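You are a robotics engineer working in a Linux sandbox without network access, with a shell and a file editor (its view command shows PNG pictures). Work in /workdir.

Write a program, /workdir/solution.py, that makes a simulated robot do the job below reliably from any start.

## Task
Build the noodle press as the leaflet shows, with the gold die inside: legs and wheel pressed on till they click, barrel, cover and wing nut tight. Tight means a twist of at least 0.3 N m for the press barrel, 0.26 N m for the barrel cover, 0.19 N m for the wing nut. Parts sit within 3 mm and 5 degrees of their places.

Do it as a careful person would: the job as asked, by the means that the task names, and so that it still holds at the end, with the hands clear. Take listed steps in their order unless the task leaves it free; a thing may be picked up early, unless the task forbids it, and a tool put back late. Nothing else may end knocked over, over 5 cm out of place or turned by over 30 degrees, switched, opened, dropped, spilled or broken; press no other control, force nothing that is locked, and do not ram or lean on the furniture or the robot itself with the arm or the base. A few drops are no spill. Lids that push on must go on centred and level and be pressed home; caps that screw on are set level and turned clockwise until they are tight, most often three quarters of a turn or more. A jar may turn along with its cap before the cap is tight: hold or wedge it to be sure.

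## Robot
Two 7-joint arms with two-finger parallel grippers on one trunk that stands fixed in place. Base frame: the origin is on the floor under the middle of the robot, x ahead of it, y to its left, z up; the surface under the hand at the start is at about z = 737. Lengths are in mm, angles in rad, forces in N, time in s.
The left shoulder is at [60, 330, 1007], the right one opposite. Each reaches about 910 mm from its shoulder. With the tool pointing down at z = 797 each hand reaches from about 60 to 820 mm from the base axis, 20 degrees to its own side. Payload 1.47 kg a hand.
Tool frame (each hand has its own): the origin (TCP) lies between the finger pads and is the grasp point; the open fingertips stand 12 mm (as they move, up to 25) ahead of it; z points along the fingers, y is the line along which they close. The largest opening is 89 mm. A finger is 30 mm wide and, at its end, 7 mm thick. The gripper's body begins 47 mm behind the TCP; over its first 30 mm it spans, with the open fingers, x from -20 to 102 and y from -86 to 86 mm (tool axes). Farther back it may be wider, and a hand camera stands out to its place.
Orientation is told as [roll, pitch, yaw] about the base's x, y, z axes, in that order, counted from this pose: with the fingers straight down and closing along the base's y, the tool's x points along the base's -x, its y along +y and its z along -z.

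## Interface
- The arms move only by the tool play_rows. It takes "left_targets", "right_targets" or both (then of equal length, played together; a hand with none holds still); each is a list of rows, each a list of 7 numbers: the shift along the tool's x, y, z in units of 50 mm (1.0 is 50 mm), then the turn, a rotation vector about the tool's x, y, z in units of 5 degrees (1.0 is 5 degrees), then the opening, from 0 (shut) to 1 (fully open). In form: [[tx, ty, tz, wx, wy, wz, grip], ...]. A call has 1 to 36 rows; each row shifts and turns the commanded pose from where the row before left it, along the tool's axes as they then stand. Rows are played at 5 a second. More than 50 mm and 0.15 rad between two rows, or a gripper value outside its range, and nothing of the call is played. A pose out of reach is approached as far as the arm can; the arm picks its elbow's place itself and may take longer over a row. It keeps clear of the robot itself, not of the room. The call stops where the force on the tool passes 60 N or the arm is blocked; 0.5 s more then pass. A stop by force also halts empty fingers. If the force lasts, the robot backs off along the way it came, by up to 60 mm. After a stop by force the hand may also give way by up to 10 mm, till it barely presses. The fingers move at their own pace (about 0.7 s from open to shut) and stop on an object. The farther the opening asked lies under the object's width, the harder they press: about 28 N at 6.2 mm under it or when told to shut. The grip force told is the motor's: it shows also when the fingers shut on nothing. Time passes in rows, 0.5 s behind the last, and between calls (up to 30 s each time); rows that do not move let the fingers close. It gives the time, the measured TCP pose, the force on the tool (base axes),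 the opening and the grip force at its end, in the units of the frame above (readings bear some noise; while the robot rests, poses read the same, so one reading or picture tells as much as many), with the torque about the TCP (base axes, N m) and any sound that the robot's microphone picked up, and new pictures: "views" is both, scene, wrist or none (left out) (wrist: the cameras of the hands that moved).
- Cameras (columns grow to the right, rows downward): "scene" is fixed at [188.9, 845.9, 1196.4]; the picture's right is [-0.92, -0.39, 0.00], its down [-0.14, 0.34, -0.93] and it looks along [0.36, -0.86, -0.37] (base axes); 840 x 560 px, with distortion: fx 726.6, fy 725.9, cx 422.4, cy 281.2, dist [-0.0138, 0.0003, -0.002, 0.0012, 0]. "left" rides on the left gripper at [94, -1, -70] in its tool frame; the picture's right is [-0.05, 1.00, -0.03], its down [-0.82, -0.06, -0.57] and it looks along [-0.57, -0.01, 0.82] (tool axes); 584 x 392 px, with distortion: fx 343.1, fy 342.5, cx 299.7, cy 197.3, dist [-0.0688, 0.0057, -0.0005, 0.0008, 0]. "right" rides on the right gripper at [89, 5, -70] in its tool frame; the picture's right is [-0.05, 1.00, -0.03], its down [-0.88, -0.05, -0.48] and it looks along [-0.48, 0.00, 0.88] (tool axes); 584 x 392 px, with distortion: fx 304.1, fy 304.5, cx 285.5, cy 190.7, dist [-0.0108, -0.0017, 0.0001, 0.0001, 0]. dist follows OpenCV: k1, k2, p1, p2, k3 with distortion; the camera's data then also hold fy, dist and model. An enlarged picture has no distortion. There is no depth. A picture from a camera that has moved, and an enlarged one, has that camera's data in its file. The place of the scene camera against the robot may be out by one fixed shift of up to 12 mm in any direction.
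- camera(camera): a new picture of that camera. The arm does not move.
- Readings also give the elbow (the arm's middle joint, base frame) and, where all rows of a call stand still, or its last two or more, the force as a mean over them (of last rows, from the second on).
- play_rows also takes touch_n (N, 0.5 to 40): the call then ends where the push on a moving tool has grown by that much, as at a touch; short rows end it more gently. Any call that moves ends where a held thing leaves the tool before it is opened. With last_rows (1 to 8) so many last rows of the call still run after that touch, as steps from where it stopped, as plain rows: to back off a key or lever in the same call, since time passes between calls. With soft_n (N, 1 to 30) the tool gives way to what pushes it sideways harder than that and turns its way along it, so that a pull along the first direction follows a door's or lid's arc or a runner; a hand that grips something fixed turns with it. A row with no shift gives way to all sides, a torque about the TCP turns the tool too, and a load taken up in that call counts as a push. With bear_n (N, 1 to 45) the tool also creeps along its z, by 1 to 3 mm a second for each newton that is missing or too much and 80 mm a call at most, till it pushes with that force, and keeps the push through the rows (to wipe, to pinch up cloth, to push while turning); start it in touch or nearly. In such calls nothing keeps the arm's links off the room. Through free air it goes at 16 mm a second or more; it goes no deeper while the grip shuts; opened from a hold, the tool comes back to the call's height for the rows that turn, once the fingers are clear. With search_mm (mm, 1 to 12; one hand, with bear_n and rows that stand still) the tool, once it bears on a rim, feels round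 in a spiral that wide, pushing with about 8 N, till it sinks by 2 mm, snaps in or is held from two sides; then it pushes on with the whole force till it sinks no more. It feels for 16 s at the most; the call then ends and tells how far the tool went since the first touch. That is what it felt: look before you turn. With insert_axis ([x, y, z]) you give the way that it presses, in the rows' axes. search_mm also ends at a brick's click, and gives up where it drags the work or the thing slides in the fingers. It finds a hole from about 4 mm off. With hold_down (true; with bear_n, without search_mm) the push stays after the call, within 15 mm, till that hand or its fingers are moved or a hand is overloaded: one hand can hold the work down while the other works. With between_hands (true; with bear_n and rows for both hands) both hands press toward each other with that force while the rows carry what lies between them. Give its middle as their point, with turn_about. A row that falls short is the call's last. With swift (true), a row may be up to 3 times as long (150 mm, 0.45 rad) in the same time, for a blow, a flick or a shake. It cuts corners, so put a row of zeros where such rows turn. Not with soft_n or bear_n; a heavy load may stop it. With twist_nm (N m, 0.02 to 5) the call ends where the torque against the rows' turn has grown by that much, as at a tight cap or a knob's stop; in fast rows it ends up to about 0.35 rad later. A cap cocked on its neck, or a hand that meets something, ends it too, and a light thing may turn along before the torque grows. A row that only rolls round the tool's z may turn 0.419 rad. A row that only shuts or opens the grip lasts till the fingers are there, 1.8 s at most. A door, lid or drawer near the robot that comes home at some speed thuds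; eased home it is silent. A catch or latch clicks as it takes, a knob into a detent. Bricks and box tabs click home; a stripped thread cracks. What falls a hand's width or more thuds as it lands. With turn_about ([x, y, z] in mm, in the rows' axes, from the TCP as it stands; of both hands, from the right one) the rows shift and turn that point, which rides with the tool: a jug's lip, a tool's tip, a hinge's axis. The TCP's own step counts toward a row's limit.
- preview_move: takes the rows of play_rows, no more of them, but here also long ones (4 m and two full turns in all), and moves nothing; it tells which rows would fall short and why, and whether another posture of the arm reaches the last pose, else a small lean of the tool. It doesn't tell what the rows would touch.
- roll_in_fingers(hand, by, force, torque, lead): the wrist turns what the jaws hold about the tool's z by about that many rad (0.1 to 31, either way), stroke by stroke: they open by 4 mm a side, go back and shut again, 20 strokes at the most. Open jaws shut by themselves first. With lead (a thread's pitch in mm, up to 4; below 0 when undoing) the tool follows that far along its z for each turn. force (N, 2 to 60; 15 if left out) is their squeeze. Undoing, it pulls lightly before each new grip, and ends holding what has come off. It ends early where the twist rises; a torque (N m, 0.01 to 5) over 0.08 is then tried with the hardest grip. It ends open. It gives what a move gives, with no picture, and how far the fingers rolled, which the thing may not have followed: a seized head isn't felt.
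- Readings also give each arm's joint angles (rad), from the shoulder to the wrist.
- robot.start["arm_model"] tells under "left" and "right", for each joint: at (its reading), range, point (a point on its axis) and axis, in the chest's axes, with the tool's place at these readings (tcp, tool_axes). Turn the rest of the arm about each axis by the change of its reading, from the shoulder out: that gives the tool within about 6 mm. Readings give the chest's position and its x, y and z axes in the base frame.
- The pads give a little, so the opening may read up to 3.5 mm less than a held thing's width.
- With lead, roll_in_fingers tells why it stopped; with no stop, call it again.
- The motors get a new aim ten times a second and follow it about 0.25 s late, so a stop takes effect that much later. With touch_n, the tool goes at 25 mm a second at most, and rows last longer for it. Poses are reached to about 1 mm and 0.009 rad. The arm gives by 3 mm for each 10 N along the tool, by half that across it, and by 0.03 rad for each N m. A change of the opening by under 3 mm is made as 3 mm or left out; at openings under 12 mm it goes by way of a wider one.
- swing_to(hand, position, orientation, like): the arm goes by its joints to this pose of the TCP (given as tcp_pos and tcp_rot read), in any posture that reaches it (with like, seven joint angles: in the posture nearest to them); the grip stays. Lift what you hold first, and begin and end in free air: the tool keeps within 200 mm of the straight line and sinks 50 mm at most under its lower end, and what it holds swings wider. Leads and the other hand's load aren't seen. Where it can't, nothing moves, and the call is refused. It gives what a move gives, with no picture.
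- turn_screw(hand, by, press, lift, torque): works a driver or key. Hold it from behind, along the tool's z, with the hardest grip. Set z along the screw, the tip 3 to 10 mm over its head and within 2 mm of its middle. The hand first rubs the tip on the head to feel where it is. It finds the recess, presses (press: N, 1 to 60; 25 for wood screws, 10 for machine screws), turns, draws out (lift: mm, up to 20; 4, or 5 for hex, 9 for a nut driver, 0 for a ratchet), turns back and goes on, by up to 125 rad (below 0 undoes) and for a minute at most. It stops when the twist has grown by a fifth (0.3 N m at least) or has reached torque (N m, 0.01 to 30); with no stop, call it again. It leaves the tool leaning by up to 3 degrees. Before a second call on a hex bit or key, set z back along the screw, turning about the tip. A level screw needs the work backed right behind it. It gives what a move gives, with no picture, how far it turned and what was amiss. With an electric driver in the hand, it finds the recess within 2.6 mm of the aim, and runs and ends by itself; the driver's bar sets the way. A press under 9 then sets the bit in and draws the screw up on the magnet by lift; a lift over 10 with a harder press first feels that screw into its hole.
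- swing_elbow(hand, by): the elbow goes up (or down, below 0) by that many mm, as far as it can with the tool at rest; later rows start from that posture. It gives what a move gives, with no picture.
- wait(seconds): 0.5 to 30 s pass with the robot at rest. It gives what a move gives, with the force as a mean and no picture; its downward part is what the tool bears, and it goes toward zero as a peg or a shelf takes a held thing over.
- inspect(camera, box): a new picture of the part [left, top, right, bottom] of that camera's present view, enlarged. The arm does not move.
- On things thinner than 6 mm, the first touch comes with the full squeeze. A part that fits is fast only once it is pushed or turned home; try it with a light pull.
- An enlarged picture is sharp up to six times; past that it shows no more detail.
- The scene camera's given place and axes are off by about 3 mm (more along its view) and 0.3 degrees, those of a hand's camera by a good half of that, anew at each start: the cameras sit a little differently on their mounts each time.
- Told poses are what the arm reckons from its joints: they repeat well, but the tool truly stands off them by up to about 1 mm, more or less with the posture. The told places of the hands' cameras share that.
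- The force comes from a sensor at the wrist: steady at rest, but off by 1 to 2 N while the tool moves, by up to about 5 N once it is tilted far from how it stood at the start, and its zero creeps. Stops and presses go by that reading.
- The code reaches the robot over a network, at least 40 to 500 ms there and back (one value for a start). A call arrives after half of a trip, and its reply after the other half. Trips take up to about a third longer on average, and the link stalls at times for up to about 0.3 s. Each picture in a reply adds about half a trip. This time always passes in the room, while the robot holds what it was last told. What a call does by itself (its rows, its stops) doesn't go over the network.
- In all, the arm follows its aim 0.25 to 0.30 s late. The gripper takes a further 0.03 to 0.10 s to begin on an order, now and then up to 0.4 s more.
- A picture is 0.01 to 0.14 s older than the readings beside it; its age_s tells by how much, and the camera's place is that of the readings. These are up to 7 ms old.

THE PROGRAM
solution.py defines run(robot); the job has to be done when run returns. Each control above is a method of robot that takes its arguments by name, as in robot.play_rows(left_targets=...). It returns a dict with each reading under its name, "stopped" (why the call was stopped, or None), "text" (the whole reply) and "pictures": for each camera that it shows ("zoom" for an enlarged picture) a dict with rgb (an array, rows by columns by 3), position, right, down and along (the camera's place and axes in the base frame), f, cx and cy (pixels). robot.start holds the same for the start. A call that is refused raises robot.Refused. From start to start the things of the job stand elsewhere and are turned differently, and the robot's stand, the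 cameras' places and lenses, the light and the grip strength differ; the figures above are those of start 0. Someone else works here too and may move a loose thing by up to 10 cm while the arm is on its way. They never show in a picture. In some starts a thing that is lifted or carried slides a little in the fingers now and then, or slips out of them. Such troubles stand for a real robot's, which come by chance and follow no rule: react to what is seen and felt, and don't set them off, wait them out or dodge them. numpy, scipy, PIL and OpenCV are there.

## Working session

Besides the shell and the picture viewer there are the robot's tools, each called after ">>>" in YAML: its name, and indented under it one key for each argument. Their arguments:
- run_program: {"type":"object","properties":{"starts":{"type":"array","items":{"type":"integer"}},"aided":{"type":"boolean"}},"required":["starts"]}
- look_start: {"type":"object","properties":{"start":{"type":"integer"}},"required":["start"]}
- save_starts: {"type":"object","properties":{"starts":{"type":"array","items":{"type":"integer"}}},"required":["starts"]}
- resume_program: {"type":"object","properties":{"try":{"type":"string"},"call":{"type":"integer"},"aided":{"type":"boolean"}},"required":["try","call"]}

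Start 0 reads:
clock: 0.0
left_tcp_pos: [402.9, 227.9, 1031.6]
left_tcp_rot: [0.0, 0.0, 0.0]
left_contact_force: [0.0, 0.0, 0.0]
left_wrist_torque: [0.0, 0.0, 0.0]
left_grip_width: 88.8
left_grip_force: 0.0
left_joint angles: [1.218, -0.59, -0.728, 2.238, -0.386, 1.382, -2.485]
left_elbow: [48.1, 463.8, 1272.1]
right_tcp_pos: [442.7, -135.0, 1055.5]
right_tcp_rot: [0.003, 0.0, 0.002]
right_contact_force: [0.0, 0.0, 0.0]
right_wrist_torque: [0.0, 0.0, 0.0]
right_grip_width: 88.8
right_grip_force: 0.1
right_joint angles: [1.131, -0.209, -0.595, 1.969, -0.117, 1.346, -2.571]
right_elbow: [79.0, -359.0, 1303.0]
chest position: [0.1, -0.1, 1007.1]
chest axes: [[1.0, 0.0, 0.0], [0.0, 1.0, 0.0], [0.0, 0.0, 1.0]]
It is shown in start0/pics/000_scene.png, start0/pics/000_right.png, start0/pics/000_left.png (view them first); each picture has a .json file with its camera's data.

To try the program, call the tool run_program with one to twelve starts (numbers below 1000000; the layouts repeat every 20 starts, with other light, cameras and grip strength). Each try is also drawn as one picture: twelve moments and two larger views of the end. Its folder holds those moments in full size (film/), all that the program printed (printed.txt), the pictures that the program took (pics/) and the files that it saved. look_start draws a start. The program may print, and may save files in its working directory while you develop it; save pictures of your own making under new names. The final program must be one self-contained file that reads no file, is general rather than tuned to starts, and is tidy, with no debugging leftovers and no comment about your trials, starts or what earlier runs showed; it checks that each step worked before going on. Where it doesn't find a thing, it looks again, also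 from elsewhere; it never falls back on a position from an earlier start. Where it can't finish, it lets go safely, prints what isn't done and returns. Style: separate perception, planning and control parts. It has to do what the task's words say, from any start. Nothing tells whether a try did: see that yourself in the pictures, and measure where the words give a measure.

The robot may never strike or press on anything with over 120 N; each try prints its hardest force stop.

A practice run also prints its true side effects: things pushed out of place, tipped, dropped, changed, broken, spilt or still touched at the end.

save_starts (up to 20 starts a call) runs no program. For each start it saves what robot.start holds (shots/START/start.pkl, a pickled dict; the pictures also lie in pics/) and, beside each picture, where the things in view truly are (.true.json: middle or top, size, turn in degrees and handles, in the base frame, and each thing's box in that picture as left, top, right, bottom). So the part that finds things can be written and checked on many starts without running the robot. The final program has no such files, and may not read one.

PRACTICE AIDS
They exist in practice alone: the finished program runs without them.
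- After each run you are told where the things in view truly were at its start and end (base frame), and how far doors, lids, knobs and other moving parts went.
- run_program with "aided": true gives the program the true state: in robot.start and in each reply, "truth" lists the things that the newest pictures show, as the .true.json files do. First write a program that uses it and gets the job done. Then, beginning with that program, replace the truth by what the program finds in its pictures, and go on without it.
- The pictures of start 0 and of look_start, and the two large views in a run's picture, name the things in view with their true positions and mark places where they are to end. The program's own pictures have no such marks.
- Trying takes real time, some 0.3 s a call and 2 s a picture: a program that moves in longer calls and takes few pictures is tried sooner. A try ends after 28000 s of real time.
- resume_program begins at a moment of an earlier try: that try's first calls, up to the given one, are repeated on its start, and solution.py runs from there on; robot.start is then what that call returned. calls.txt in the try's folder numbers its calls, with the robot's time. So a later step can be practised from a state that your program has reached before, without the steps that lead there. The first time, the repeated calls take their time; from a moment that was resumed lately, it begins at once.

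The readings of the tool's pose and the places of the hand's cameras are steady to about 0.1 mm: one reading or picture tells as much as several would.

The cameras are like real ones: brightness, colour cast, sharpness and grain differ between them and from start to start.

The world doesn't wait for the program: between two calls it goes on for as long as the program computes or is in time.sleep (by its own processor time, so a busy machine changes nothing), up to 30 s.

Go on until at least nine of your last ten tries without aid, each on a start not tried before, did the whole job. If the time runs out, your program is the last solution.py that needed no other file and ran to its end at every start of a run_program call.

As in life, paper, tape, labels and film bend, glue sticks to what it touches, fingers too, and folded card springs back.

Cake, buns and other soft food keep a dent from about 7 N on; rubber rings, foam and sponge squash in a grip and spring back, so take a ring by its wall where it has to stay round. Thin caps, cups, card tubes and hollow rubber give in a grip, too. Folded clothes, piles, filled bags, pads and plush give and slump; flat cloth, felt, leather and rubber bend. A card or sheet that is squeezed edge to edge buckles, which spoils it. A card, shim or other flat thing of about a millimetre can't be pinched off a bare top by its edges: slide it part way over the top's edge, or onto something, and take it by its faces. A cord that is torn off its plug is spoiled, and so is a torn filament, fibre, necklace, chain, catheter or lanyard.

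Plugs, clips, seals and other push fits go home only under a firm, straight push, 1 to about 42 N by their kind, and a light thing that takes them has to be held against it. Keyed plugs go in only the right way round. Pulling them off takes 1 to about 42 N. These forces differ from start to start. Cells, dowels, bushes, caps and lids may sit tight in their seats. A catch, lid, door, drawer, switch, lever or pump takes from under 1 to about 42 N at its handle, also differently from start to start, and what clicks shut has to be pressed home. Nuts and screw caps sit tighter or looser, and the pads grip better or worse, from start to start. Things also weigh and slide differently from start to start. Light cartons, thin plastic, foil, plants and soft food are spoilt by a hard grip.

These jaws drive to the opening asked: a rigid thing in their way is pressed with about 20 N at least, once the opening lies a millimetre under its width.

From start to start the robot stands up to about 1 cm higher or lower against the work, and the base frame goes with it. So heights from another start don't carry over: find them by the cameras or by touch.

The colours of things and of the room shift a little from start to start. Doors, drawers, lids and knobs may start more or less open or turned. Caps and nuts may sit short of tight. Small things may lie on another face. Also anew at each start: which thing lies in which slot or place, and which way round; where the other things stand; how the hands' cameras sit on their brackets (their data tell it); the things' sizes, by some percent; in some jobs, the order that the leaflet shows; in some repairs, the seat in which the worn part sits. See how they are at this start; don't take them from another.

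```bash
cd /workdir; ls -laR . | head -50; cat start0/pics/*.json; nproc; free -g; python3 -V
```

```text
.:
total 16
drwxr-xr-x  4 agent agent 4096 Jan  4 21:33 .
drwxr-xr-x 22 root  root  4096 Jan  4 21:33 ..
drwxr-xr-x  2 agent agent 4096 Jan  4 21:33 pics
drwxr-xr-x  3 agent agent 4096 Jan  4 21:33 start0

./pics:
total 8
drwxr-xr-x 2 agent agent 4096 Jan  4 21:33 .
drwxr-xr-x 4 agent agent 4096 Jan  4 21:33 ..

./start0:
total 12
drwxr-xr-x 3 agent agent 4096 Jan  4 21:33 .
drwxr-xr-x 4 agent agent 4096 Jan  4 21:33 ..
drwxr-xr-x 2 agent agent 4096 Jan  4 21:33 pics

./start0/pics:
total 1272
drwxr-xr-x 2 agent agent   4096 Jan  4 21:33 .
drwxr-xr-x 3 agent agent   4096 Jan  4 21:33 ..
-rw-r--r-- 1 agent agent    274 Jan  1  1970 000_left.json
-rw-r--r-- 1 agent agent 299838 Jan  1  1970 000_left.png
-rw-r--r-- 1 agent agent    276 Jan  1  1970 000_right.json
-rw-r--r-- 1 agent agent 375621 Jan  1  1970 000_right.png
-rw-r--r-- 1 agent agent    274 Jan  1  1970 000_scene.json
-rw-r--r-- 1 agent agent 602063 Jan  1  1970 000_scene.png
{"position": [308.5, 226.3, 1101.1], "right": [0.0527, 0.9982, 0.0284], "down": [0.8173, -0.0595, 0.5732], "along": [0.5738, -0.007, -0.819], "f": 343.1, "cx": 299.7, "cy": 197.3, "fy": 342.5, "dist": [-0.0688, 0.0057, -0.0005, 0.0008, 0], "model": "radial", "age_s": 0.125}{"position": [354.6, -129.8, 1125.7], "right": [0.0442, 0.9985, 0.0322], "down": [0.8778, -0.0542, 0.4758], "along": [0.4769, 0.0073, -0.8789], "f": 304.1, "cx": 285.5, "cy": 190.7, "fy": 304.5, "dist": [-0.0108, -0.0017, 0.0001, 0.0001, 0], "model": "radial", "age_s": 0.122}{"position": [188.9, 845.9, 1196.4], "right": [-0.9215, -0.3885, 0.0], "down": [-0.1421, 0.337, -0.9307], "along": [0.3616, -0.8576, -0.3657], "f": 726.6, "cx": 422.4, "cy": 281.2, "fy": 725.9, "dist":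 [-0.0138, 0.0003, -0.002, 0.0012, 0], "model": "radial", "age_s": 0.104}2
               total        used        free      shared  buff/cache   available
Mem:               3           0           3           0           0           3
Swap:              0           0           0
Python 3.13.15
```

View /workdir/start0/pics/000_scene.png

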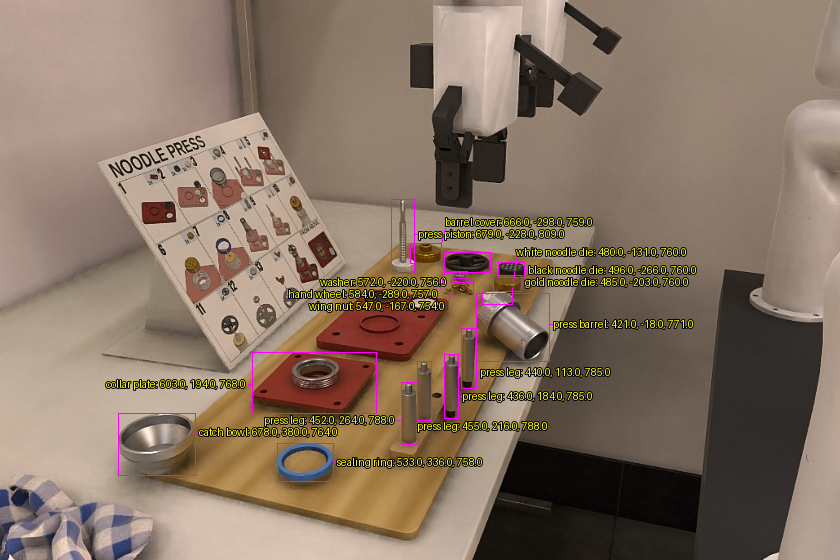

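View /workdir/start0/pics/000_right.png

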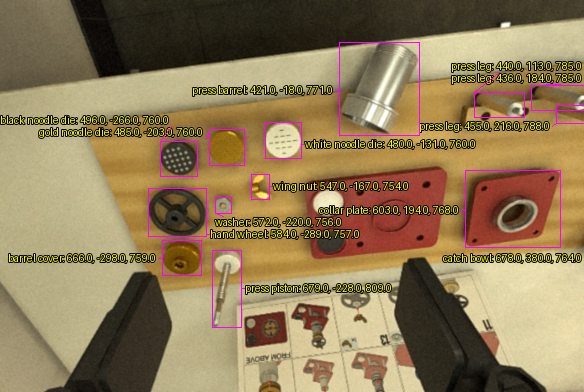

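View /workdir/start0/pics/000_left.png

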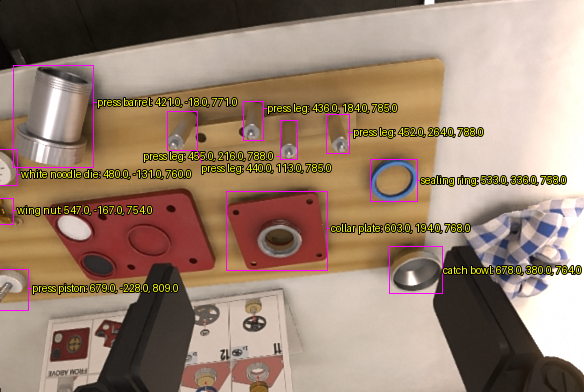

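>>> save_starts:
  starts: [0,1,2,3,4,5,6,7,8,9,10,11,12,13,14,15,16,17,18,19]

```text
shots/0: start.pkl, pics/000_scene.true.json, pics/000_right.true.json, pics/000_left.true.json
shots/1: start.pkl, pics/000_scene.true.json, pics/000_right.true.json, pics/000_left.true.json
shots/2: start.pkl, pics/000_scene.true.json, pics/000_right.true.json, pics/000_left.true.json
shots/3: start.pkl, pics/000_scene.true.json, pics/000_right.true.json, pics/000_left.true.json
shots/4: start.pkl, pics/000_scene.true.json, pics/000_right.true.json, pics/000_left.true.json
shots/5: start.pkl, pics/000_scene.true.json, pics/000_right.true.json, pics/000_left.true.json
shots/6: start.pkl, pics/000_scene.true.json, pics/000_right.true.json, pics/000_left.true.json
shots/7: start.pkl, pics/000_scene.true.json, pics/000_right.true.json, pics/000_left.true.json
shots/8: start.pkl, pics/000_scene.true.json, pics/000_right.true.json, pics/000_left.true.json
shots/9: start.pkl, pics/000_scene.true.json, pics/000_right.true.json, pics/000_left.true.json
shots/10: start.pkl, pics/000_scene.true.json, pics/000_right.true.json, pics/000_left.true.json
shots/11: start.pkl, pics/000_scene.true.json, pics/000_right.true.json, pics/000_left.true.json
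shots/12: start.pkl, pics/000_scene.true.json, pics/000_right.true.json, pics/000_left.true.json
shots/13: start.pkl, pics/000_scene.true.json, pics/000_right.true.json, pics/000_left.true.json
shots/14: start.pkl, pics/000_scene.true.json, pics/000_right.true.json, pics/000_left.true.json
shots/15: start.pkl, pics/000_scene.true.json, pics/000_right.true.json, pics/000_left.true.json
shots/16: start.pkl, pics/000_scene.true.json, pics/000_right.true.json, pics/000_left.true.json
shots/17: start.pkl, pics/000_scene.true.json, pics/000_right.true.json, pics/000_left.true.json
shots/18: start.pkl, pics/000_scene.true.json, pics/000_right.true.json, pics/000_left.true.json
shots/19: start.pkl, pics/000_scene.true.json, pics/000_right.true.json, pics/000_left.true.json
```

>>> look_start:
  start: 1

```text
clock: 0.0
left_tcp_pos: [458.8, 52.5, 1015.8]
left_tcp_rot: [0.0, 0.002, 0.0]
left_contact_force: [0.0, 0.0, 0.0]
left_wrist_torque: [0.0, 0.0, 0.0]
left_grip_width: 88.8
left_grip_force: 0.1
left_joint angles: [0.442, 0.03, 0.168, 1.866, -0.005, 1.248, -2.531]
left_elbow: [111.1, 295.9, 1298.0]
right_tcp_pos: [438.7, -326.1, 1061.7]
right_tcp_rot: [0.002, -0.002, 0.0]
right_contact_force: [0.0, 0.0, 0.0]
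right_wrist_torque: [0.0, 0.0, 0.0]
right_grip_width: 88.8
right_grip_force: 0.1
right_joint angles: [1.379, -0.784, -0.944, 2.068, -0.609, 1.593, -2.555]
right_elbow: [66.2, -520.2, 1235.9]
chest position: [0.1, 0.1, 1007.1]
chest axes: [[1.0, 0.0001, 0.0], [-0.0001, 1.0, 0.0], [0.0, 0.0, 1.0]]
pictures: runs/002_start1/pics/000_scene.png, runs/002_start1/pics/000_right.png, runs/002_start1/pics/000_left.png
```

```bash
cd /workdir; ls shots/0/pics; cat shots/0/pics/000_scene.true.json; echo; python3 -c "
import pickle
d=pickle.load(open('shots/0/start.pkl','rb'))
for k,v in d.items():
    if k!='pictures': print(k,':',v)
print({k:{a:(b if a!='rgb' else b.shape) for a,b in v.items()} for k,v in d['pictures'].items()})
"; pip list 2>/dev/null; which gcc g++ cc
```

```text
000_left.json
000_left.png
000_left.true.json
000_right.json
000_right.png
000_right.true.json
000_scene.json
000_scene.png
000_scene.true.json
{"time_s": 0.0, "things": [{"name": "catch bowl", "centre": [678.0, 380.0, 764.0], "size": [73.0, 73.0, 34.0], "yaw": 148.0, "tilt": 0, "foot_top_z": [747.0, 781.0], "box": [118, 413, 195, 475]}, {"name": "collar plate", "centre": [603.0, 194.0, 768.0], "size": [115.0, 115.0, 20.0], "yaw": 96.0, "tilt": 0, "foot_top_z": [758.0, 778.0], "box": [252, 352, 376, 413]}, {"name": "gold noodle die", "centre": [485.0, -203.0, 760.0], "size": [44.0, 44.0, 11.0], "yaw": -86.0, "tilt": 0, "foot_top_z": [754.0, 766.0], "box": [493, 275, 521, 291]}, {"name": "sealing ring", "centre": [533.0, 336.0, 758.0], "size": [55.0, 55.0, 7.0], "yaw": -86.0, "tilt": 0, "foot_top_z": [754.0, 762.0], "box": [277, 443, 333, 481]}, {"name": "press piston", "centre": [679.0, -228.0, 809.0], "size": [39.0, 39.0, 124.0], "yaw": 114.0, "tilt": 0, "foot_top_z": [747.0, 871.0], "box": [391, 199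, 414, 273]}, {"name": "washer", "centre": [572.0, -220.0, 756.0], "size": [23.0, 23.0, 3.0], "yaw": -105.0, "tilt": 0, "foot_top_z": [754.0, 757.0], "box": [453, 271, 467, 278]}, {"name": "white noodle die", "centre": [480.0, -131.0, 760.0], "size": [44.0, 44.0, 11.0], "yaw": -86.0, "tilt": 0, "foot_top_z": [754.0, 766.0], "box": [482, 291, 512, 304]}, {"name": "black noodle die", "centre": [496.0, -266.0, 760.0], "size": [44.0, 44.0, 11.0], "yaw": 10.0, "tilt": 0, "foot_top_z": [754.0, 766.0], "box": [498, 262, 524, 277]}, {"name": "press leg", "centre": [452.0, 264.0, 788.0], "size": [15.0, 15.0, 77.0], "yaw": 88.0, "tilt": 0, "foot_top_z": [750.0, 827.0], "box": [401, 382, 417, 444]}, {"name": "press leg", "centre": [455.0, 216.0, 788.0], "size": [15.0, 15.0, 77.0], "yaw": 6.0, "tilt": 0, "foot_top_z": [750.0, 827.0], "box": [417, 361, 431, 420]}, {"name": "press leg", "centre": [436.0, 184.0, 785.0], "size": [15.0, 15.0, 77.0], "yaw": -170.0, "tilt": 0, "foot_top_z": [747.0, 824.0], "box": [444, 354, 458, 418]}, {"name": "press leg", "centre": [440.0, 113.0, 785.0], "size": [15.0, 15.0, 77.0], "yaw": -177.0, "tilt": 0, "foot_top_z": [747.0, 824.0], "box": [461, 328, 476, 388]}, {"name": "press barrel", "centre": [421.0, -18.0, 771.0], "size": [63.0, 63.0, 84.0], "yaw": 121.0, "tilt": 106, "foot_top_z": [725.0, 818.0], "box": [476, 293, 549, 361]}, {"name": "barrel cover", "centre": [666.0, -298.0, 759.0], "size": [56.0, 56.0, 25.0], "yaw": -122.0, "tilt": 0, "foot_top_z": [747.0, 772.0], "box": [410, 243, 441, 263]}, {"name": "hand wheel", "centre": [584.0, -289.0, 757.0], "size": [80.0, 80.0, 21.0], "yaw": 132.0, "tilt": 0, "foot_top_z": [747.0, 768.0], "box": [444, 252, 490, 272]}, {"name": "wing nut", "centre": [547.0, -167.0, 754.0], "size": [36.0, 15.0, 20.0],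 "yaw": -171.0, "tilt": 90, "foot_top_z": [741.0, 767.0], "box": [451, 282, 473, 295]}]}
stopped : None
text : clock: 0.0
left_tcp_pos: [402.9, 227.9, 1031.6]
left_tcp_rot: [0.0, 0.0, 0.0]
left_contact_force: [0.0, 0.0, 0.0]
left_wrist_torque: [0.0, 0.0, 0.0]
left_grip_width: 88.8
left_grip_force: 0.0
left_joint angles: [1.218, -0.59, -0.728, 2.238, -0.386, 1.382, -2.485]
left_elbow: [48.1, 463.8, 1272.1]
right_tcp_pos: [442.7, -135.0, 1055.5]
right_tcp_rot: [0.003, 0.0, 0.002]
right_contact_force: [0.0, 0.0, 0.0]
right_wrist_torque: [0.0, 0.0, 0.0]
right_grip_width: 88.8
right_grip_force: 0.1
right_joint angles: [1.131, -0.209, -0.595, 1.969, -0.117, 1.346, -2.571]
right_elbow: [79.0, -359.0, 1303.0]
chest position: [0.1, -0.1, 1007.1]
chest axes: [[1.0, 0.0, 0.0], [0.0, 1.0, 0.0], [0.0, 0.0, 1.0]]
clock : 0.0
left_tcp_pos : [402.9, 227.9, 1031.6]
left_tcp_rot : [0.0, 0.0, 0.0]
left_contact_force : [0.0, 0.0, 0.0]
left_wrist_torque : [0.0, 0.0, 0.0]
left_grip_width : 88.8
left_grip_force : 0.0
left_joint angles : [1.218, -0.59, -0.728, 2.238, -0.386, 1.382, -2.485]
left_elbow : [48.1, 463.8, 1272.1]
right_tcp_pos : [442.7, -135.0, 1055.5]
right_tcp_rot : [0.003, 0.0, 0.002]
right_contact_force : [0.0, 0.0, 0.0]
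right_wrist_torque : [0.0, 0.0, 0.0]
right_grip_width : 88.8
right_grip_force : 0.1
right_joint angles : [1.131, -0.209, -0.595, 1.969, -0.117, 1.346, -2.571]
right_elbow : [79.0, -359.0, 1303.0]
chest position : [0.1, -0.1, 1007.1]
chest axes : [[1.0, 0.0, 0.0], [0.0, 1.0, 0.0], [0.0, 0.0, 1.0]]
arm_model : {'left': {'at': [1.21772, -0.58975, -0.7285, 2.23821, -0.38642, 1.38143, -2.48535], 'range': [[-3.05433, 3.05433], [-2.02458, 2.05949], [-3.05433, 3.05433], [-0.05236, 3.15905], [-3.05433, 3.05433], [-1.65806, 3.10669], [-3.05433, 3.05433]], 'point': [[60.0, 330.0, 0.0], [60.0, 330.0, 0.0], [3.6, 482.9, 243.5], [47.7, 464.4, 265.3], [342.7, 274.1, 271.2], [342.7, 274.1, 271.2], [402.9, 227.7, 174.2]], 'axis': [[0.0, 0.0, -1.0], [0.9383, 0.3459, 0.0], [0.1924, -0.5218, -0.8311], [0.5088, 0.7772, -0.3702], [-0.7781, 0.5992, 0.1885], [0.6101, 0.7923, -0.0002], [0.0003, -0.0001, 1.0]], 'slides': [False, False, False, False, False, False, False], 'tcp': [402.9, 227.8, 24.4], 'tool_axes': [[-1.0, -0.0001, 0.0003], [-0.0001, 1.0, 0.0001], [-0.0003, 0.0001, -1.0]]}, 'right': {'at': [1.13045, -0.20996, -0.59481, 1.9696, -0.11659, 1.34617, -2.57157], 'range': [[-3.05433, 3.05433], [-2.02458, 2.05949], [-3.05433, 3.05433], [-0.05236, 3.15905], [-3.05433, 3.05433], [-1.65806, 3.10669], [-3.05433, 3.05433]], 'point': [[60.0, -330.0, 0.0], [60.0, -330.0, 0.0], [34.0, -385.3, 286.6], [78.7, -359.3, 295.6], [378.8, -176.9, 295.1], [378.8, -176.9, 295.1], [442.7, -135.4, 198.3]], 'axis': [[0.0, 0.0, 1.0], [-0.9046, 0.4263, 0.0], [-0.0889, -0.1886, 0.978], [-0.5157, 0.8488, 0.1168], [0.8198, 0.5285, -0.2206], [-0.5412, 0.8409, 0.0034], [0.0, 0.0041, -1.0]], 'slides': [False, False, False, False, False, False, False], 'tcp': [442.7, -134.8, 48.5], 'tool_axes': [[-1.0, -0.0018, 0.0], [-0.0018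, 1.0, 0.0041], [0.0, 0.0041, -1.0]]}}
{'scene': {'position': array([ 188.9,  845.9, 1196.4]), 'right': array([-0.9215, -0.3885,  0.    ]), 'down': array([-0.1421,  0.337 , -0.9307]), 'along': array([ 0.3616, -0.8576, -0.3657]), 'f': 726.6, 'cx': 422.4, 'cy': 281.2, 'fy': 725.9, 'dist': array([-0.0138,  0.0003, -0.002 ,  0.0012,  0.    ]), 'model': 'radial', 'age_s': 0.104, 'rgb': (560, 840, 3)}, 'right': {'position': array([ 354.6, -129.8, 1125.7]), 'right': array([0.0442, 0.9985, 0.0322]), 'down': array([ 0.8778, -0.0542,  0.4758]), 'along': array([ 0.4769,  0.0073, -0.8789]), 'f': 304.1, 'cx': 285.5, 'cy': 190.7, 'fy': 304.5, 'dist': array([-0.0108, -0.0017,  0.0001,  0.0001,  0.    ]), 'model': 'radial', 'age_s': 0.122, 'rgb': (392, 584, 3)}, 'left': {'position': array([ 308.5,  226.3, 1101.1]), 'right': array([0.0527, 0.9982, 0.0284]), 'down': array([ 0.8173, -0.0595,  0.5732]), 'along': array([ 0.5738, -0.007 , -0.819 ]), 'f': 343.1, 'cx': 299.7, 'cy': 197.3, 'fy': 342.5, 'dist': array([-0.0688,  0.0057, -0.0005,  0.0008,  0.    ]), 'model': 'radial', 'age_s': 0.125, 'rgb': (392, 584, 3)}}which: no gcc in (/usr/local/sbin:/usr/local/bin:/usr/sbin:/usr/bin:/sbin:/bin)
which: no g++ in (/usr/local/sbin:/usr/local/bin:/usr/sbin:/usr/bin:/sbin:/bin)
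which: no cc in (/usr/local/sbin:/usr/local/bin:/usr/sbin:/usr/bin:/sbin:/bin)
```

View /workdir/runs/002_start1/pics/000_scene.png

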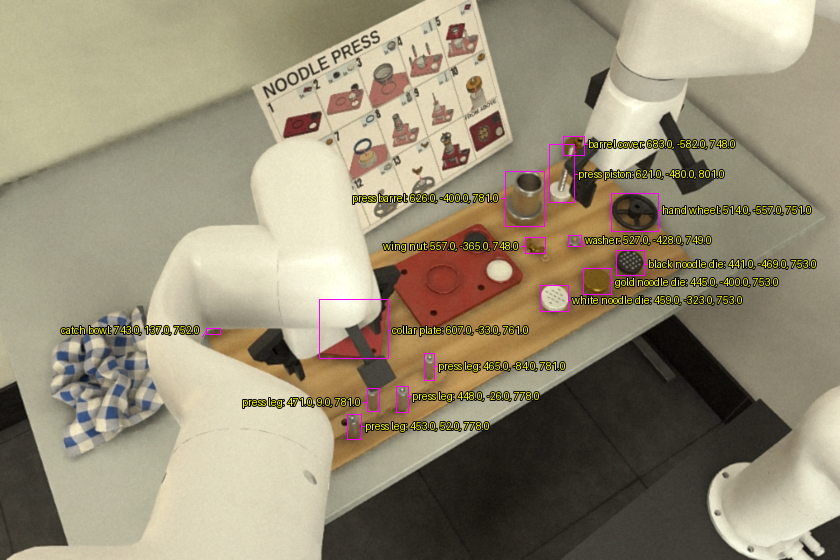

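```bash
cd /workdir; mkdir -p dev; cat > dev/mont.py <<'E'
import pickle,cv2,numpy as np,json
def mont(ims,cols,path,scale=1):
    ims=[cv2.resize(i,None,fx=scale,fy=scale,interpolation=cv2.INTER_AREA if scale<1 else cv2.INTER_CUBIC) for i in ims]
    h=max(i.shape[0] for i in ims); w=max(i.shape[1] for i in ims)
    rows=(len(ims)+cols-1)//cols
    M=np.zeros((rows*h,cols*w,3),np.uint8)
    for k,i in enumerate(ims):
        M[k//cols*h:k//cols*h+i.shape[0],k%cols*w:k%cols*w+i.shape[1]]=i
    cv2.imwrite(path,M[...,::-1])
if __name__=='__main__':
    D=[pickle.load(open(f'shots/{s}/start.pkl','rb')) for s in range(20)]
    mont([cv2.putText(d['pictures']['scene']['rgb'].copy(),str(s),(10,50),0,2,(255,255,0),3) for s,d in enumerate(D)],4,'pics/m_scene.png',0.55)
    for s in range(20):
        T={}
        for c in ['scene','left','right']:
            for t in json.load(open(f'shots/{s}/pics/000_{c}.true.json'))['things']:
                T[(t['name'],tuple(t['centre']))]=t
        print(s, D[s]['left_tcp_pos'],D[s]['right_tcp_pos'],D[s]['pictures']['scene']['position'],[D[s]['pictures'][c]['f'] for c in ['scene','left','right']])
        if s<4:
          for k in sorted(T): t=T[k]; print('   ',t['name'],t['centre'],t['size'],t['yaw'],t['tilt'],t['foot_top_z'],[x for x in t if x not in('name','centre','size','yaw','tilt','foot_top_z','box')])
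E
python3 dev/mont.py; python3 -c "
import pkgutil; print([m.name for m in pkgutil.iter_modules() if 'site-packages' in str(m.module_finder)])"
```

```text
0 [402.9, 227.9, 1031.6] [442.7, -135.0, 1055.5] [ 188.9  845.9 1196.4] [726.6, 343.1, 304.1]
    barrel cover [666.0, -298.0, 759.0] [56.0, 56.0, 25.0] -122.0 0 [747.0, 772.0] []
    black noodle die [496.0, -266.0, 760.0] [44.0, 44.0, 11.0] 10.0 0 [754.0, 766.0] []
    catch bowl [678.0, 380.0, 764.0] [73.0, 73.0, 34.0] 148.0 0 [747.0, 781.0] []
    collar plate [603.0, 194.0, 768.0] [115.0, 115.0, 20.0] 96.0 0 [758.0, 778.0] []
    gold noodle die [485.0, -203.0, 760.0] [44.0, 44.0, 11.0] -86.0 0 [754.0, 766.0] []
    hand wheel [584.0, -289.0, 757.0] [80.0, 80.0, 21.0] 132.0 0 [747.0, 768.0] []
    press barrel [421.0, -18.0, 771.0] [63.0, 63.0, 84.0] 121.0 106 [725.0, 818.0] []
    press leg [436.0, 184.0, 785.0] [15.0, 15.0, 77.0] -170.0 0 [747.0, 824.0] []
    press leg [440.0, 113.0, 785.0] [15.0, 15.0, 77.0] -177.0 0 [747.0, 824.0] []
    press leg [452.0, 264.0, 788.0] [15.0, 15.0, 77.0] 88.0 0 [750.0, 827.0] []
    press leg [455.0, 216.0, 788.0] [15.0, 15.0, 77.0] 6.0 0 [750.0, 827.0] []
    press piston [679.0, -228.0, 809.0] [39.0, 39.0, 124.0] 114.0 0 [747.0, 871.0] []
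    sealing ring [533.0, 336.0, 758.0] [55.0, 55.0, 7.0] -86.0 0 [754.0, 762.0] []
    washer [572.0, -220.0, 756.0] [23.0, 23.0, 3.0] -105.0 0 [754.0, 757.0] []
    white noodle die [480.0, -131.0, 760.0] [44.0, 44.0, 11.0] -86.0 0 [754.0, 766.0] []
    wing nut [547.0, -167.0, 754.0] [36.0, 15.0, 20.0] -171.0 90 [741.0, 767.0] []
1 [458.8, 52.5, 1015.8] [438.7, -326.1, 1061.7] [ 117.1  177.2 1685.5] [689.9, 300.5, 338.6]
    barrel cover [683.0, -582.0, 748.0] [55.0, 55.0, 24.0] 95.0 12 [729.0, 768.0] []
    black noodle die [441.0, -469.0, 753.0] [43.0, 43.0, 11.0] -94.0 0 [748.0, 759.0] []
    catch bowl [743.0, 137.0, 752.0] [71.0, 71.0, 33.0] 135.0 13 [725.0, 780.0] []
    collar plate [607.0, -33.0, 761.0] [112.0, 112.0, 19.0] -131.0 0 [751.0, 771.0] []
    gold noodle die [445.0, -400.0, 753.0] [43.0, 43.0, 11.0] -94.0 0 [748.0, 759.0] []
    hand wheel [514.0, -557.0, 751.0] [78.0, 78.0, 20.0] -36.0 0 [740.0, 761.0] []
    press barrel [626.0, -400.0, 781.0] [61.0, 61.0, 82.0] -124.0 0 [740.0, 822.0] []
    press leg [448.0, -26.0, 778.0] [15.0, 15.0, 75.0] 115.0 0 [740.0, 816.0] []
    press leg [453.0, 52.0, 778.0] [15.0, 15.0, 75.0] -96.0 0 [740.0, 816.0] []
    press leg [465.0, -84.0, 781.0] [15.0, 15.0, 75.0] 130.0 0 [743.0, 818.0] []
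    press leg [471.0, 9.0, 781.0] [15.0, 15.0, 75.0] 113.0 0 [743.0, 818.0] []
    press piston [621.0, -480.0, 801.0] [38.0, 38.0, 121.0] -97.0 0 [740.0, 861.0] []
    sealing ring [561.0, 115.0, 751.0] [53.0, 53.0, 7.0] -94.0 0 [748.0, 755.0] []
    washer [527.0, -428.0, 749.0] [22.0, 22.0, 3.0] 77.0 0 [748.0, 751.0] []
    white noodle die [459.0, -323.0, 753.0] [43.0, 43.0, 11.0] -158.0 0 [748.0, 759.0] []
    wing nut [557.0, -365.0, 748.0] [35.0, 15.0, 20.0] 14.0 90 [740.0, 755.0] []
2 [424.7, 184.3, 1083.5] [449.5, -228.4, 1051.9] [ 205.8   -4.7 1834.6] [720.5, 265.5, 335.0]
    barrel cover [562.0, -417.0, 771.0] [58.0, 58.0, 25.0] -142.0 0 [759.0, 784.0] []
    black noodle die [363.0, -335.0, 772.0] [45.0, 45.0, 12.0] -94.0 0 [766.0, 778.0] []
    catch bowl [658.0, 296.0, 776.0] [74.0, 74.0, 35.0] -119.0 0 [759.0, 794.0] []
    collar plate [568.0, 144.0, 780.0] [118.0, 118.0, 20.0] -3.0 0 [770.0, 790.0] []
    gold noodle die [369.0, -250.0, 772.0] [45.0, 45.0, 12.0] 169.0 0 [766.0, 778.0] []
    hand wheel [451.0, -370.0, 769.0] [82.0, 82.0, 22.0] 94.0 0 [759.0, 780.0] []
    press barrel [551.0, -252.0, 802.0] [65.0, 65.0, 86.0] -10.0 0 [759.0, 845.0] []
    press leg [376.0, 216.0, 798.0] [16.0, 16.0, 79.0] -41.0 0 [759.0, 838.0] []
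    press leg [392.0, 71.0, 801.0] [16.0, 16.0, 79.0] 74.0 0 [762.0, 841.0] []
    press leg [395.0, 120.0, 801.0] [16.0, 16.0, 79.0] -137.0 0 [762.0, 841.0] []
    press leg [399.0, 168.0, 801.0] [16.0, 16.0, 79.0] 93.0 0 [762.0, 841.0] []
    press piston [553.0, -317.0, 822.0] [40.0, 40.0, 127.0] 71.0 0 [759.0, 886.0] []
    sealing ring [495.0, 279.0, 770.0] [56.0, 56.0, 7.0] -94.0 0 [766.0, 774.0] []
    washer [455.0, -292.0, 768.0] [24.0, 24.0, 3.0] -82.0 0 [766.0, 769.0] []
    white noodle die [374.0, -188.0, 772.0] [45.0, 45.0, 12.0] -94.0 0 [766.0, 778.0] []
    wing nut [447.0, -245.0, 766.0] [37.0, 16.0, 21.0] 15.0 90 [759.0, 774.0] []
3 [387.5, 55.7, 1058.0] [462.1, -393.0, 1048.2] [ 354.5 -195.8 1814.2] [601.4, 296.3, 312.0]
    barrel cover [666.0, -463.0, 772.0] [58.0, 58.0, 25.0] -171.0 0 [759.0, 785.0] []
    black noodle die [480.0, -414.0, 773.0] [45.0, 45.0, 12.0] -86.0 0 [767.0, 779.0] []
    catch bowl [559.0, -432.0, 777.0] [74.0, 74.0, 35.0] -101.0 0 [759.0, 794.0] []
    collar plate [619.0, 58.0, 781.0] [117.0, 117.0, 20.0] -125.0 0 [771.0, 791.0] []
    gold noodle die [475.0, -342.0, 773.0] [45.0, 45.0, 12.0] -86.0 0 [767.0, 779.0] []
    hand wheel [628.0, 209.0, 770.0] [82.0, 82.0, 21.0] -109.0 0 [759.0, 781.0] []
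    press barrel [638.0, -299.0, 802.0] [64.0, 64.0, 86.0] 82.0 0 [759.0, 845.0] []
    press leg [431.0, -8.0, 799.0] [16.0, 16.0, 79.0] -12.0 0 [759.0, 838.0] []
    press leg [444.0, 134.0, 802.0] [16.0, 16.0, 79.0] -29.0 0 [762.0, 841.0] []
    press leg [447.0, 85.0, 802.0] [16.0, 16.0, 79.0] 115.0 0 [762.0, 841.0] []
    press leg [450.0, 37.0, 802.0] [16.0, 16.0, 79.0] 64.0 0 [762.0, 841.0] []
    press piston [666.0, -391.0, 822.0] [40.0, 40.0, 126.0] -111.0 0 [759.0, 886.0] []
    sealing ring [527.0, 207.0, 771.0] [56.0, 56.0, 7.0] -86.0 0 [767.0, 774.0] []
    washer [564.0, -360.0, 769.0] [23.0, 23.0, 3.0] -72.0 0 [767.0, 770.0] []
    white noodle die [471.0, -269.0, 773.0] [45.0, 45.0, 12.0] -86.0 0 [767.0, 779.0] []
    wing nut [417.0, -121.0, 767.0] [37.0, 16.0, 20.0] 171.0 90 [759.0, 775.0] []
4 [539.4, 172.8, 981.7] [410.6, -214.3, 1030.2] [ 140.1 -229.4 2084.7] [756.1, 315.3, 319.1]
5 [382.5, 260.1, 1072.0] [448.0, -117.8, 1054.6] [ -53.  1225.5 1958.3] [756.1, 309.5, 286.4]
6 [438.1, 148.0, 1062.2] [414.8, -205.5, 1052.4] [ 197.6  821.6 2273.2] [719.4, 342.6, 328.9]
7 [442.6, 239.2, 1092.6] [440.8, -141.9, 1018.9] [ 189.   718.5 1395. ] [739.4, 294.6, 296.2]
8 [461.3, 183.5, 985.1] [426.5, -179.5, 1023.0] [ 151.7 -426.8 2076. ] [748.6, 346.7, 328.7]
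9 [456.8, 73.7, 992.0] [393.0, -293.4, 1089.6] [  25.5 -215.9 2122.3] [756.1, 281.0, 274.5]
10 [425.6, 181.7, 1078.6] [566.3, -244.8, 995.4] [ 103.   573.3 1891.8] [741.2, 296.8, 282.7]
11 [412.2, 211.1, 1051.3] [421.5, -190.8, 1049.0] [-114.4  384.1 1491.5] [763.7, 316.5, 322.0]
12 [446.6, 121.6, 1034.0] [515.5, -342.3, 1031.2] [ 312.9 -681.5 1657.1] [564.9, 306.1, 348.6]
13 [423.3, 186.6, 1069.6] [411.9, -211.3, 1087.6] [ 213.8  683.  1405.5] [694.9, 340.6, 306.4]
14 [380.3, 263.5, 1088.4] [452.7, -97.9, 1052.2] [  25.5  613.9 1961.7] [733.9, 292.2, 294.3]
15 [371.5, 123.5, 1076.8] [539.9, -249.4, 1007.2] [ 213.3 -177.4 1787. ] [733.9, 296.2, 302.1]
16 [462.1, -26.5, 1069.9] [419.6, -326.9, 1022.7] [ 228.1  672.9 1062.5] [685.0, 333.4, 336.1]
17 [419.7, 302.5, 1056.5] [386.5, -64.3, 1063.3] [ 212.2  193.6 1763.7] [571.4, 328.6, 315.6]
18 [439.8, 303.1, 1050.5] [436.8, -152.8, 1009.2] [ 111.2  964.8 2246. ] [726.6, 321.2, 288.8]
19 [424.6, 184.2, 1083.2] [431.6, -232.1, 1033.2] [ 272.8  702.2 1367.7] [770.9, 326.3, 324.2]
['OpenGL', 'PIL', 'absl', 'etils', 'fsspec', 'glfw', 'importlib_resources', 'mujoco', 'numpy', 'scipy', 'typing_extensions', 'zipp']
```

View /workdir/pics/m_scene.png

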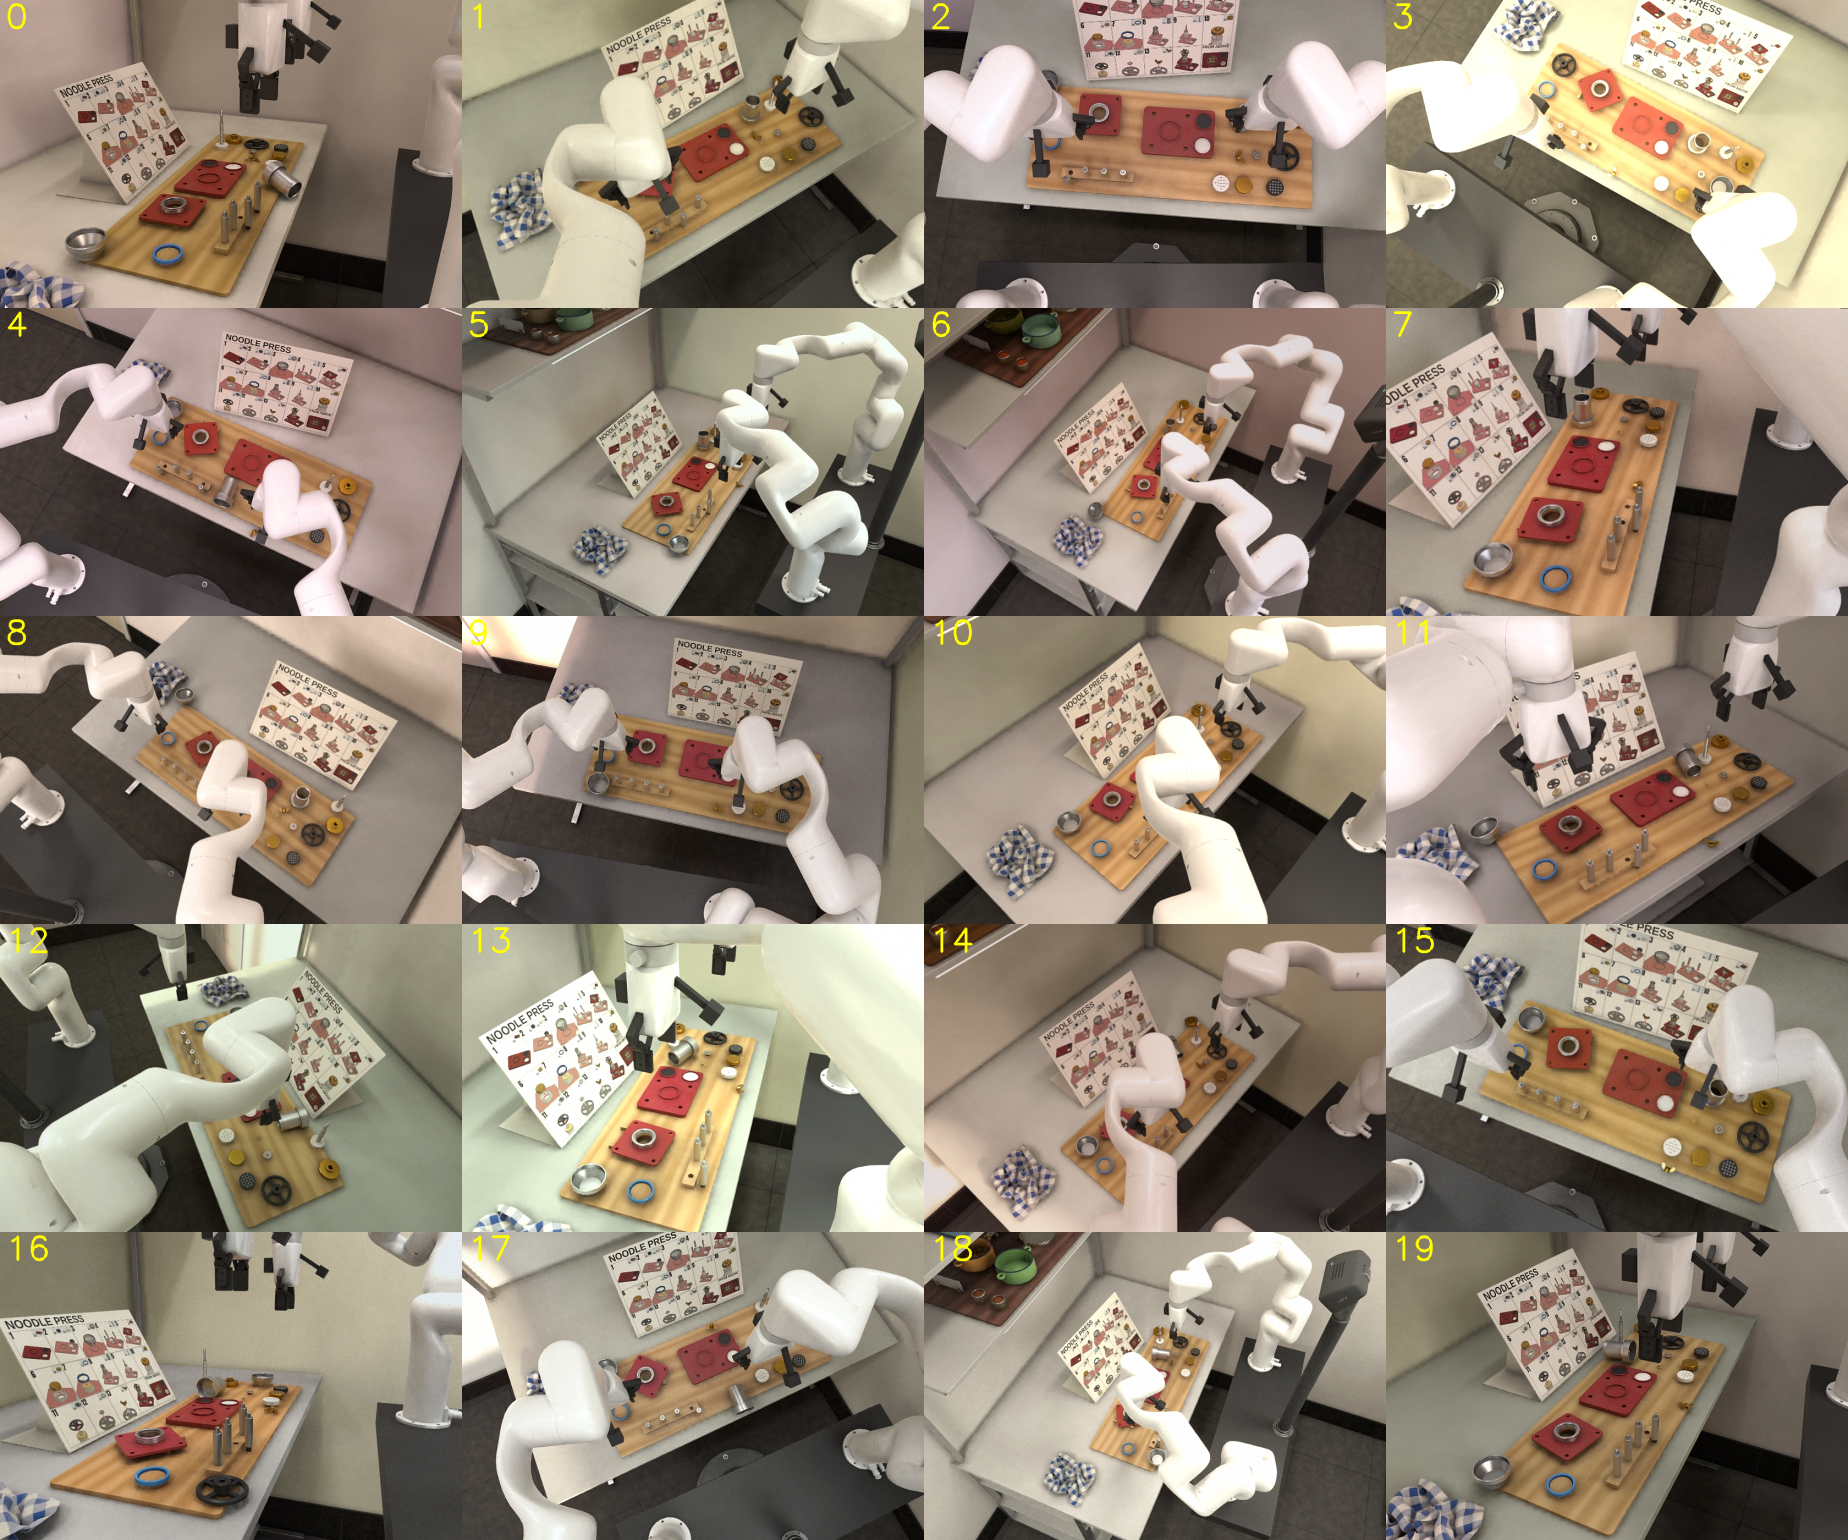

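```bash
cd /workdir; cat > dev/truths.py <<'E'
import json
def truth(s):
    T={}
    for c in ['scene','left','right']:
        for t in json.load(open(f'/workdir/shots/{s}/pics/000_{c}.true.json'))['things']:
            T[(t['name'],tuple(t['centre']))]=t
    return [T[k] for k in sorted(T)]
if __name__=='__main__':
  for n in ['press barrel','wing nut','catch bowl','barrel cover','hand wheel','press piston','collar plate']:
    print(n)
    print(' | '.join(f"{s}: {[int(x) for x in t['centre']]} y{t['yaw']:.0f} t{t['tilt']}" for s in range(20) for t in truth(s) if t['name']==n))
  print([ (s,[t['size'][0] for t in truth(s) if t['name']=='collar plate'], len(truth(s))) for s in range(20)])
  print([(s,t['name'],t['tilt']) for s in range(20) for t in truth(s) if t['tilt'] and t['name'] not in('press barrel','wing nut')])
E
python3 dev/truths.py
cat > solution.py <<'E'
import numpy as np
def run(robot):
    for b in [[90,100,360,380],[95,140,215,260],[170,110,300,230],[140,215,260,335],[220,175,350,300],[180,270,300,375]]:
        robot.inspect(camera="scene", box=b)
    r=robot.swing_to(hand="right", position=[640,-40,1020], orientation=[0,-0.5,3.14])
    print(r['text'])
    r=robot.camera(camera="right")
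    print({k:v for k,v in r.items() if k!='pictures'})
E
```

```text
press barrel
0: [421, -18, 771] y121 t106 | 1: [626, -400, 781] y-124 t0 | 2: [551, -252, 802] y-10 t0 | 3: [638, -299, 802] y82 t0 | 4: [483, -53, 770] y-1 t97 | 5: [730, -173, 787] y-132 t0 | 6: [631, -314, 799] y-15 t0 | 7: [624, -177, 792] y-15 t0 | 8: [652, -290, 784] y-56 t0 | 9: [573, -368, 785] y130 t0 | 10: [726, -248, 788] y120 t0 | 11: [612, -230, 770] y168 t97 | 12: [671, -303, 789] y174 t97 | 13: [533, -259, 784] y69 t97 | 14: [678, -119, 768] y166 t97 | 15: [580, -306, 797] y-85 t0 | 16: [636, -348, 780] y-95 t97 | 17: [359, -38, 766] y39 t90 | 18: [521, -190, 774] y-164 t97 | 19: [687, -279, 772] y-2 t97
wing nut
0: [547, -167, 754] y-171 t90 | 1: [557, -365, 748] y14 t90 | 2: [447, -245, 766] y15 t90 | 3: [417, -121, 767] y171 t90 | 4: [394, -186, 737] y-57 t119 | 5: [465, -25, 742] y8 t88 | 6: [577, -302, 765] y-68 t90 | 7: [391, 35, 757] y-80 t90 | 8: [591, -272, 750] y129 t90 | 9: [393, -261, 749] y65 t90 | 10: [517, -49, 753] y98 t90 | 11: [360, -114, 742] y-132 t0 | 12: [421, -197, 767] y97 t90 | 13: [329, -165, 762] y-74 t90 | 14: [563, -149, 748] y27 t90 | 15: [362, -267, 755] y88 t70 | 16: [430, -242, 758] y176 t90 | 17: [633, -64, 749] y-108 t90 | 18: [458, -164, 758] y-92 t0 | 19: [444, -120, 750] y15 t90
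catch bowl
0: [678, 380, 764] y148 t0 | 1: [743, 137, 752] y135 t13 | 2: [658, 296, 776] y-119 t0 | 3: [559, -432, 777] y-101 t0 | 4: [701, 236, 758] y-118 t0 | 5: [499, 404, 761] y-124 t0 | 6: [739, 215, 773] y-80 t22 | 7: [572, 352, 767] y168 t0 | 8: [687, 291, 755] y180 t13 | 9: [404, 149, 759] y139 t0 | 10: [751, 284, 763] y-5 t0 | 11: [643, 331, 754] y108 t14 | 12: [683, 196, 777] y-164 t0 | 13: [548, 267, 772] y-79 t0 | 14: [590, 365, 757] y53 t0 | 15: [584, 221, 772] y-63 t0 | 16: [526, -520, 768] y-83 t0 | 17: [622, 323, 759] y85 t0 | 18: [351, 322, 762] y-10 t0 | 19: [730, 255, 760] y-75 t0
barrel cover
0: [666, -298, 759] y-122 t0 | 1: [683, -582, 748] y95 t12 | 2: [562, -417, 771] y-142 t0 | 3: [666, -463, 772] y-171 t0 | 4: [646, -423, 753] y128 t0 | 5: [736, -312, 756] y132 t0 | 6: [635, -508, 770] y-39 t0 | 7: [640, -345, 762] y-114 t0 | 8: [660, -429, 755] y112 t0 | 9: [607, -540, 754] y90 t0 | 10: [787, -397, 758] y-115 t0 | 11: [663, -392, 754] y-136 t0 | 12: [706, -473, 772] y7 t0 | 13: [612, -426, 767] y65 t0 | 14: [739, -289, 749] y36 t15 | 15: [612, -436, 767] y-86 t0 | 16: [630, -488, 763] y-92 t0 | 17: [616, -318, 754] y90 t0 | 18: [585, -339, 757] y42 t0 | 19: [690, -481, 755] y34 t0
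hand wheel
0: [584, -289, 757] y132 t0 | 1: [514, -557, 751] y-36 t0 | 2: [451, -370, 769] y94 t0 | 3: [628, 209, 770] y-109 t0 | 4: [555, -417, 751] y93 t0 | 5: [633, -290, 754] y106 t0 | 6: [522, -456, 768] y-115 t0 | 7: [511, -316, 760] y-9 t0 | 8: [589, -396, 753] y125 t0 | 9: [502, -507, 752] y10 t0 | 10: [634, -407, 756] y50 t0 | 11: [547, -398, 752] y130 t0 | 12: [540, -477, 770] y-79 t0 | 13: [471, -413, 765] y-13 t0 | 14: [566, -248, 750] y73 t0 | 15: [520, -439, 765] y-91 t0 | 16: [411, 177, 761] y156 t0 | 17: [485, -352, 752] y-28 t0 | 18: [459, -309, 755] y38 t0 | 19: [573, -423, 753] y166 t0
press piston
0: [679, -228, 809] y114 t0 | 1: [621, -480, 801] y-97 t0 | 2: [553, -317, 822] y71 t0 | 3: [666, -391, 822] y-111 t0 | 4: [620, -355, 804] y-2 t0 | 5: [707, -241, 807] y-59 t0 | 6: [611, -400, 819] y-18 t0 | 7: [647, -238, 813] y-72 t0 | 8: [721, -398, 803] y6 t0 | 9: [592, -478, 806] y6 t0 | 10: [720, -318, 809] y-4 t0 | 11: [619, -296, 802] y118 t0 | 12: [718, -388, 823] y-90 t0 | 13: [583, -325, 817] y124 t0 | 14: [653, -224, 801] y-98 t0 | 15: [613, -373, 817] y-137 t0 | 16: [701, -442, 815] y-59 t0 | 17: [634, -258, 804] y0 t0 | 18: [556, -278, 806] y139 t0 | 19: [708, -342, 805] y123 t0
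collar plate
0: [603, 194, 768] y96 t0 | 1: [607, -33, 761] y-131 t0 | 2: [568, 144, 780] y-3 t0 | 3: [619, 58, 781] y-125 t0 | 4: [636, 101, 762] y-155 t0 | 5: [660, 244, 765] y43 t0 | 6: [610, 21, 779] y-70 t0 | 7: [526, 208, 771] y102 t0 | 8: [578, 82, 763] y-18 t0 | 9: [567, 13, 763] y179 t0 | 10: [717, 133, 767] y-76 t0 | 11: [555, 154, 762] y12 t0 | 12: [619, 51, 781] y121 t0 | 13: [491, 120, 776] y177 t0 | 14: [576, 238, 761] y26 t0 | 15: [553, 94, 776] y-159 t0 | 16: [611, 56, 772] y137 t0 | 17: [554, 212, 763] y-49 t0 | 18: [535, 169, 766] y-63 t0 | 19: [652, 96, 764] y73 t0
[(0, [115.0], 16), (1, [112.0], 16), (2, [118.0], 16), (3, [117.0], 16), (4, [117.0], 16), (5, [117.0], 16), (6, [111.0], 16), (7, [117.0], 16), (8, [111.0], 16), (9, [120.0], 16), (10, [118.0], 16), (11, [113.0], 16), (12, [118.0], 16), (13, [115.0], 16), (14, [112.0], 16), (15, [117.0], 16), (16, [119.0], 16), (17, [117.0], 16), (18, [112.0], 16), (19, [116.0], 16)]
[(1, 'barrel cover', 12), (1, 'catch bowl', 13), (6, 'catch bowl', 22), (8, 'catch bowl', 13), (11, 'catch bowl', 14), (14, 'barrel cover', 15)]
```

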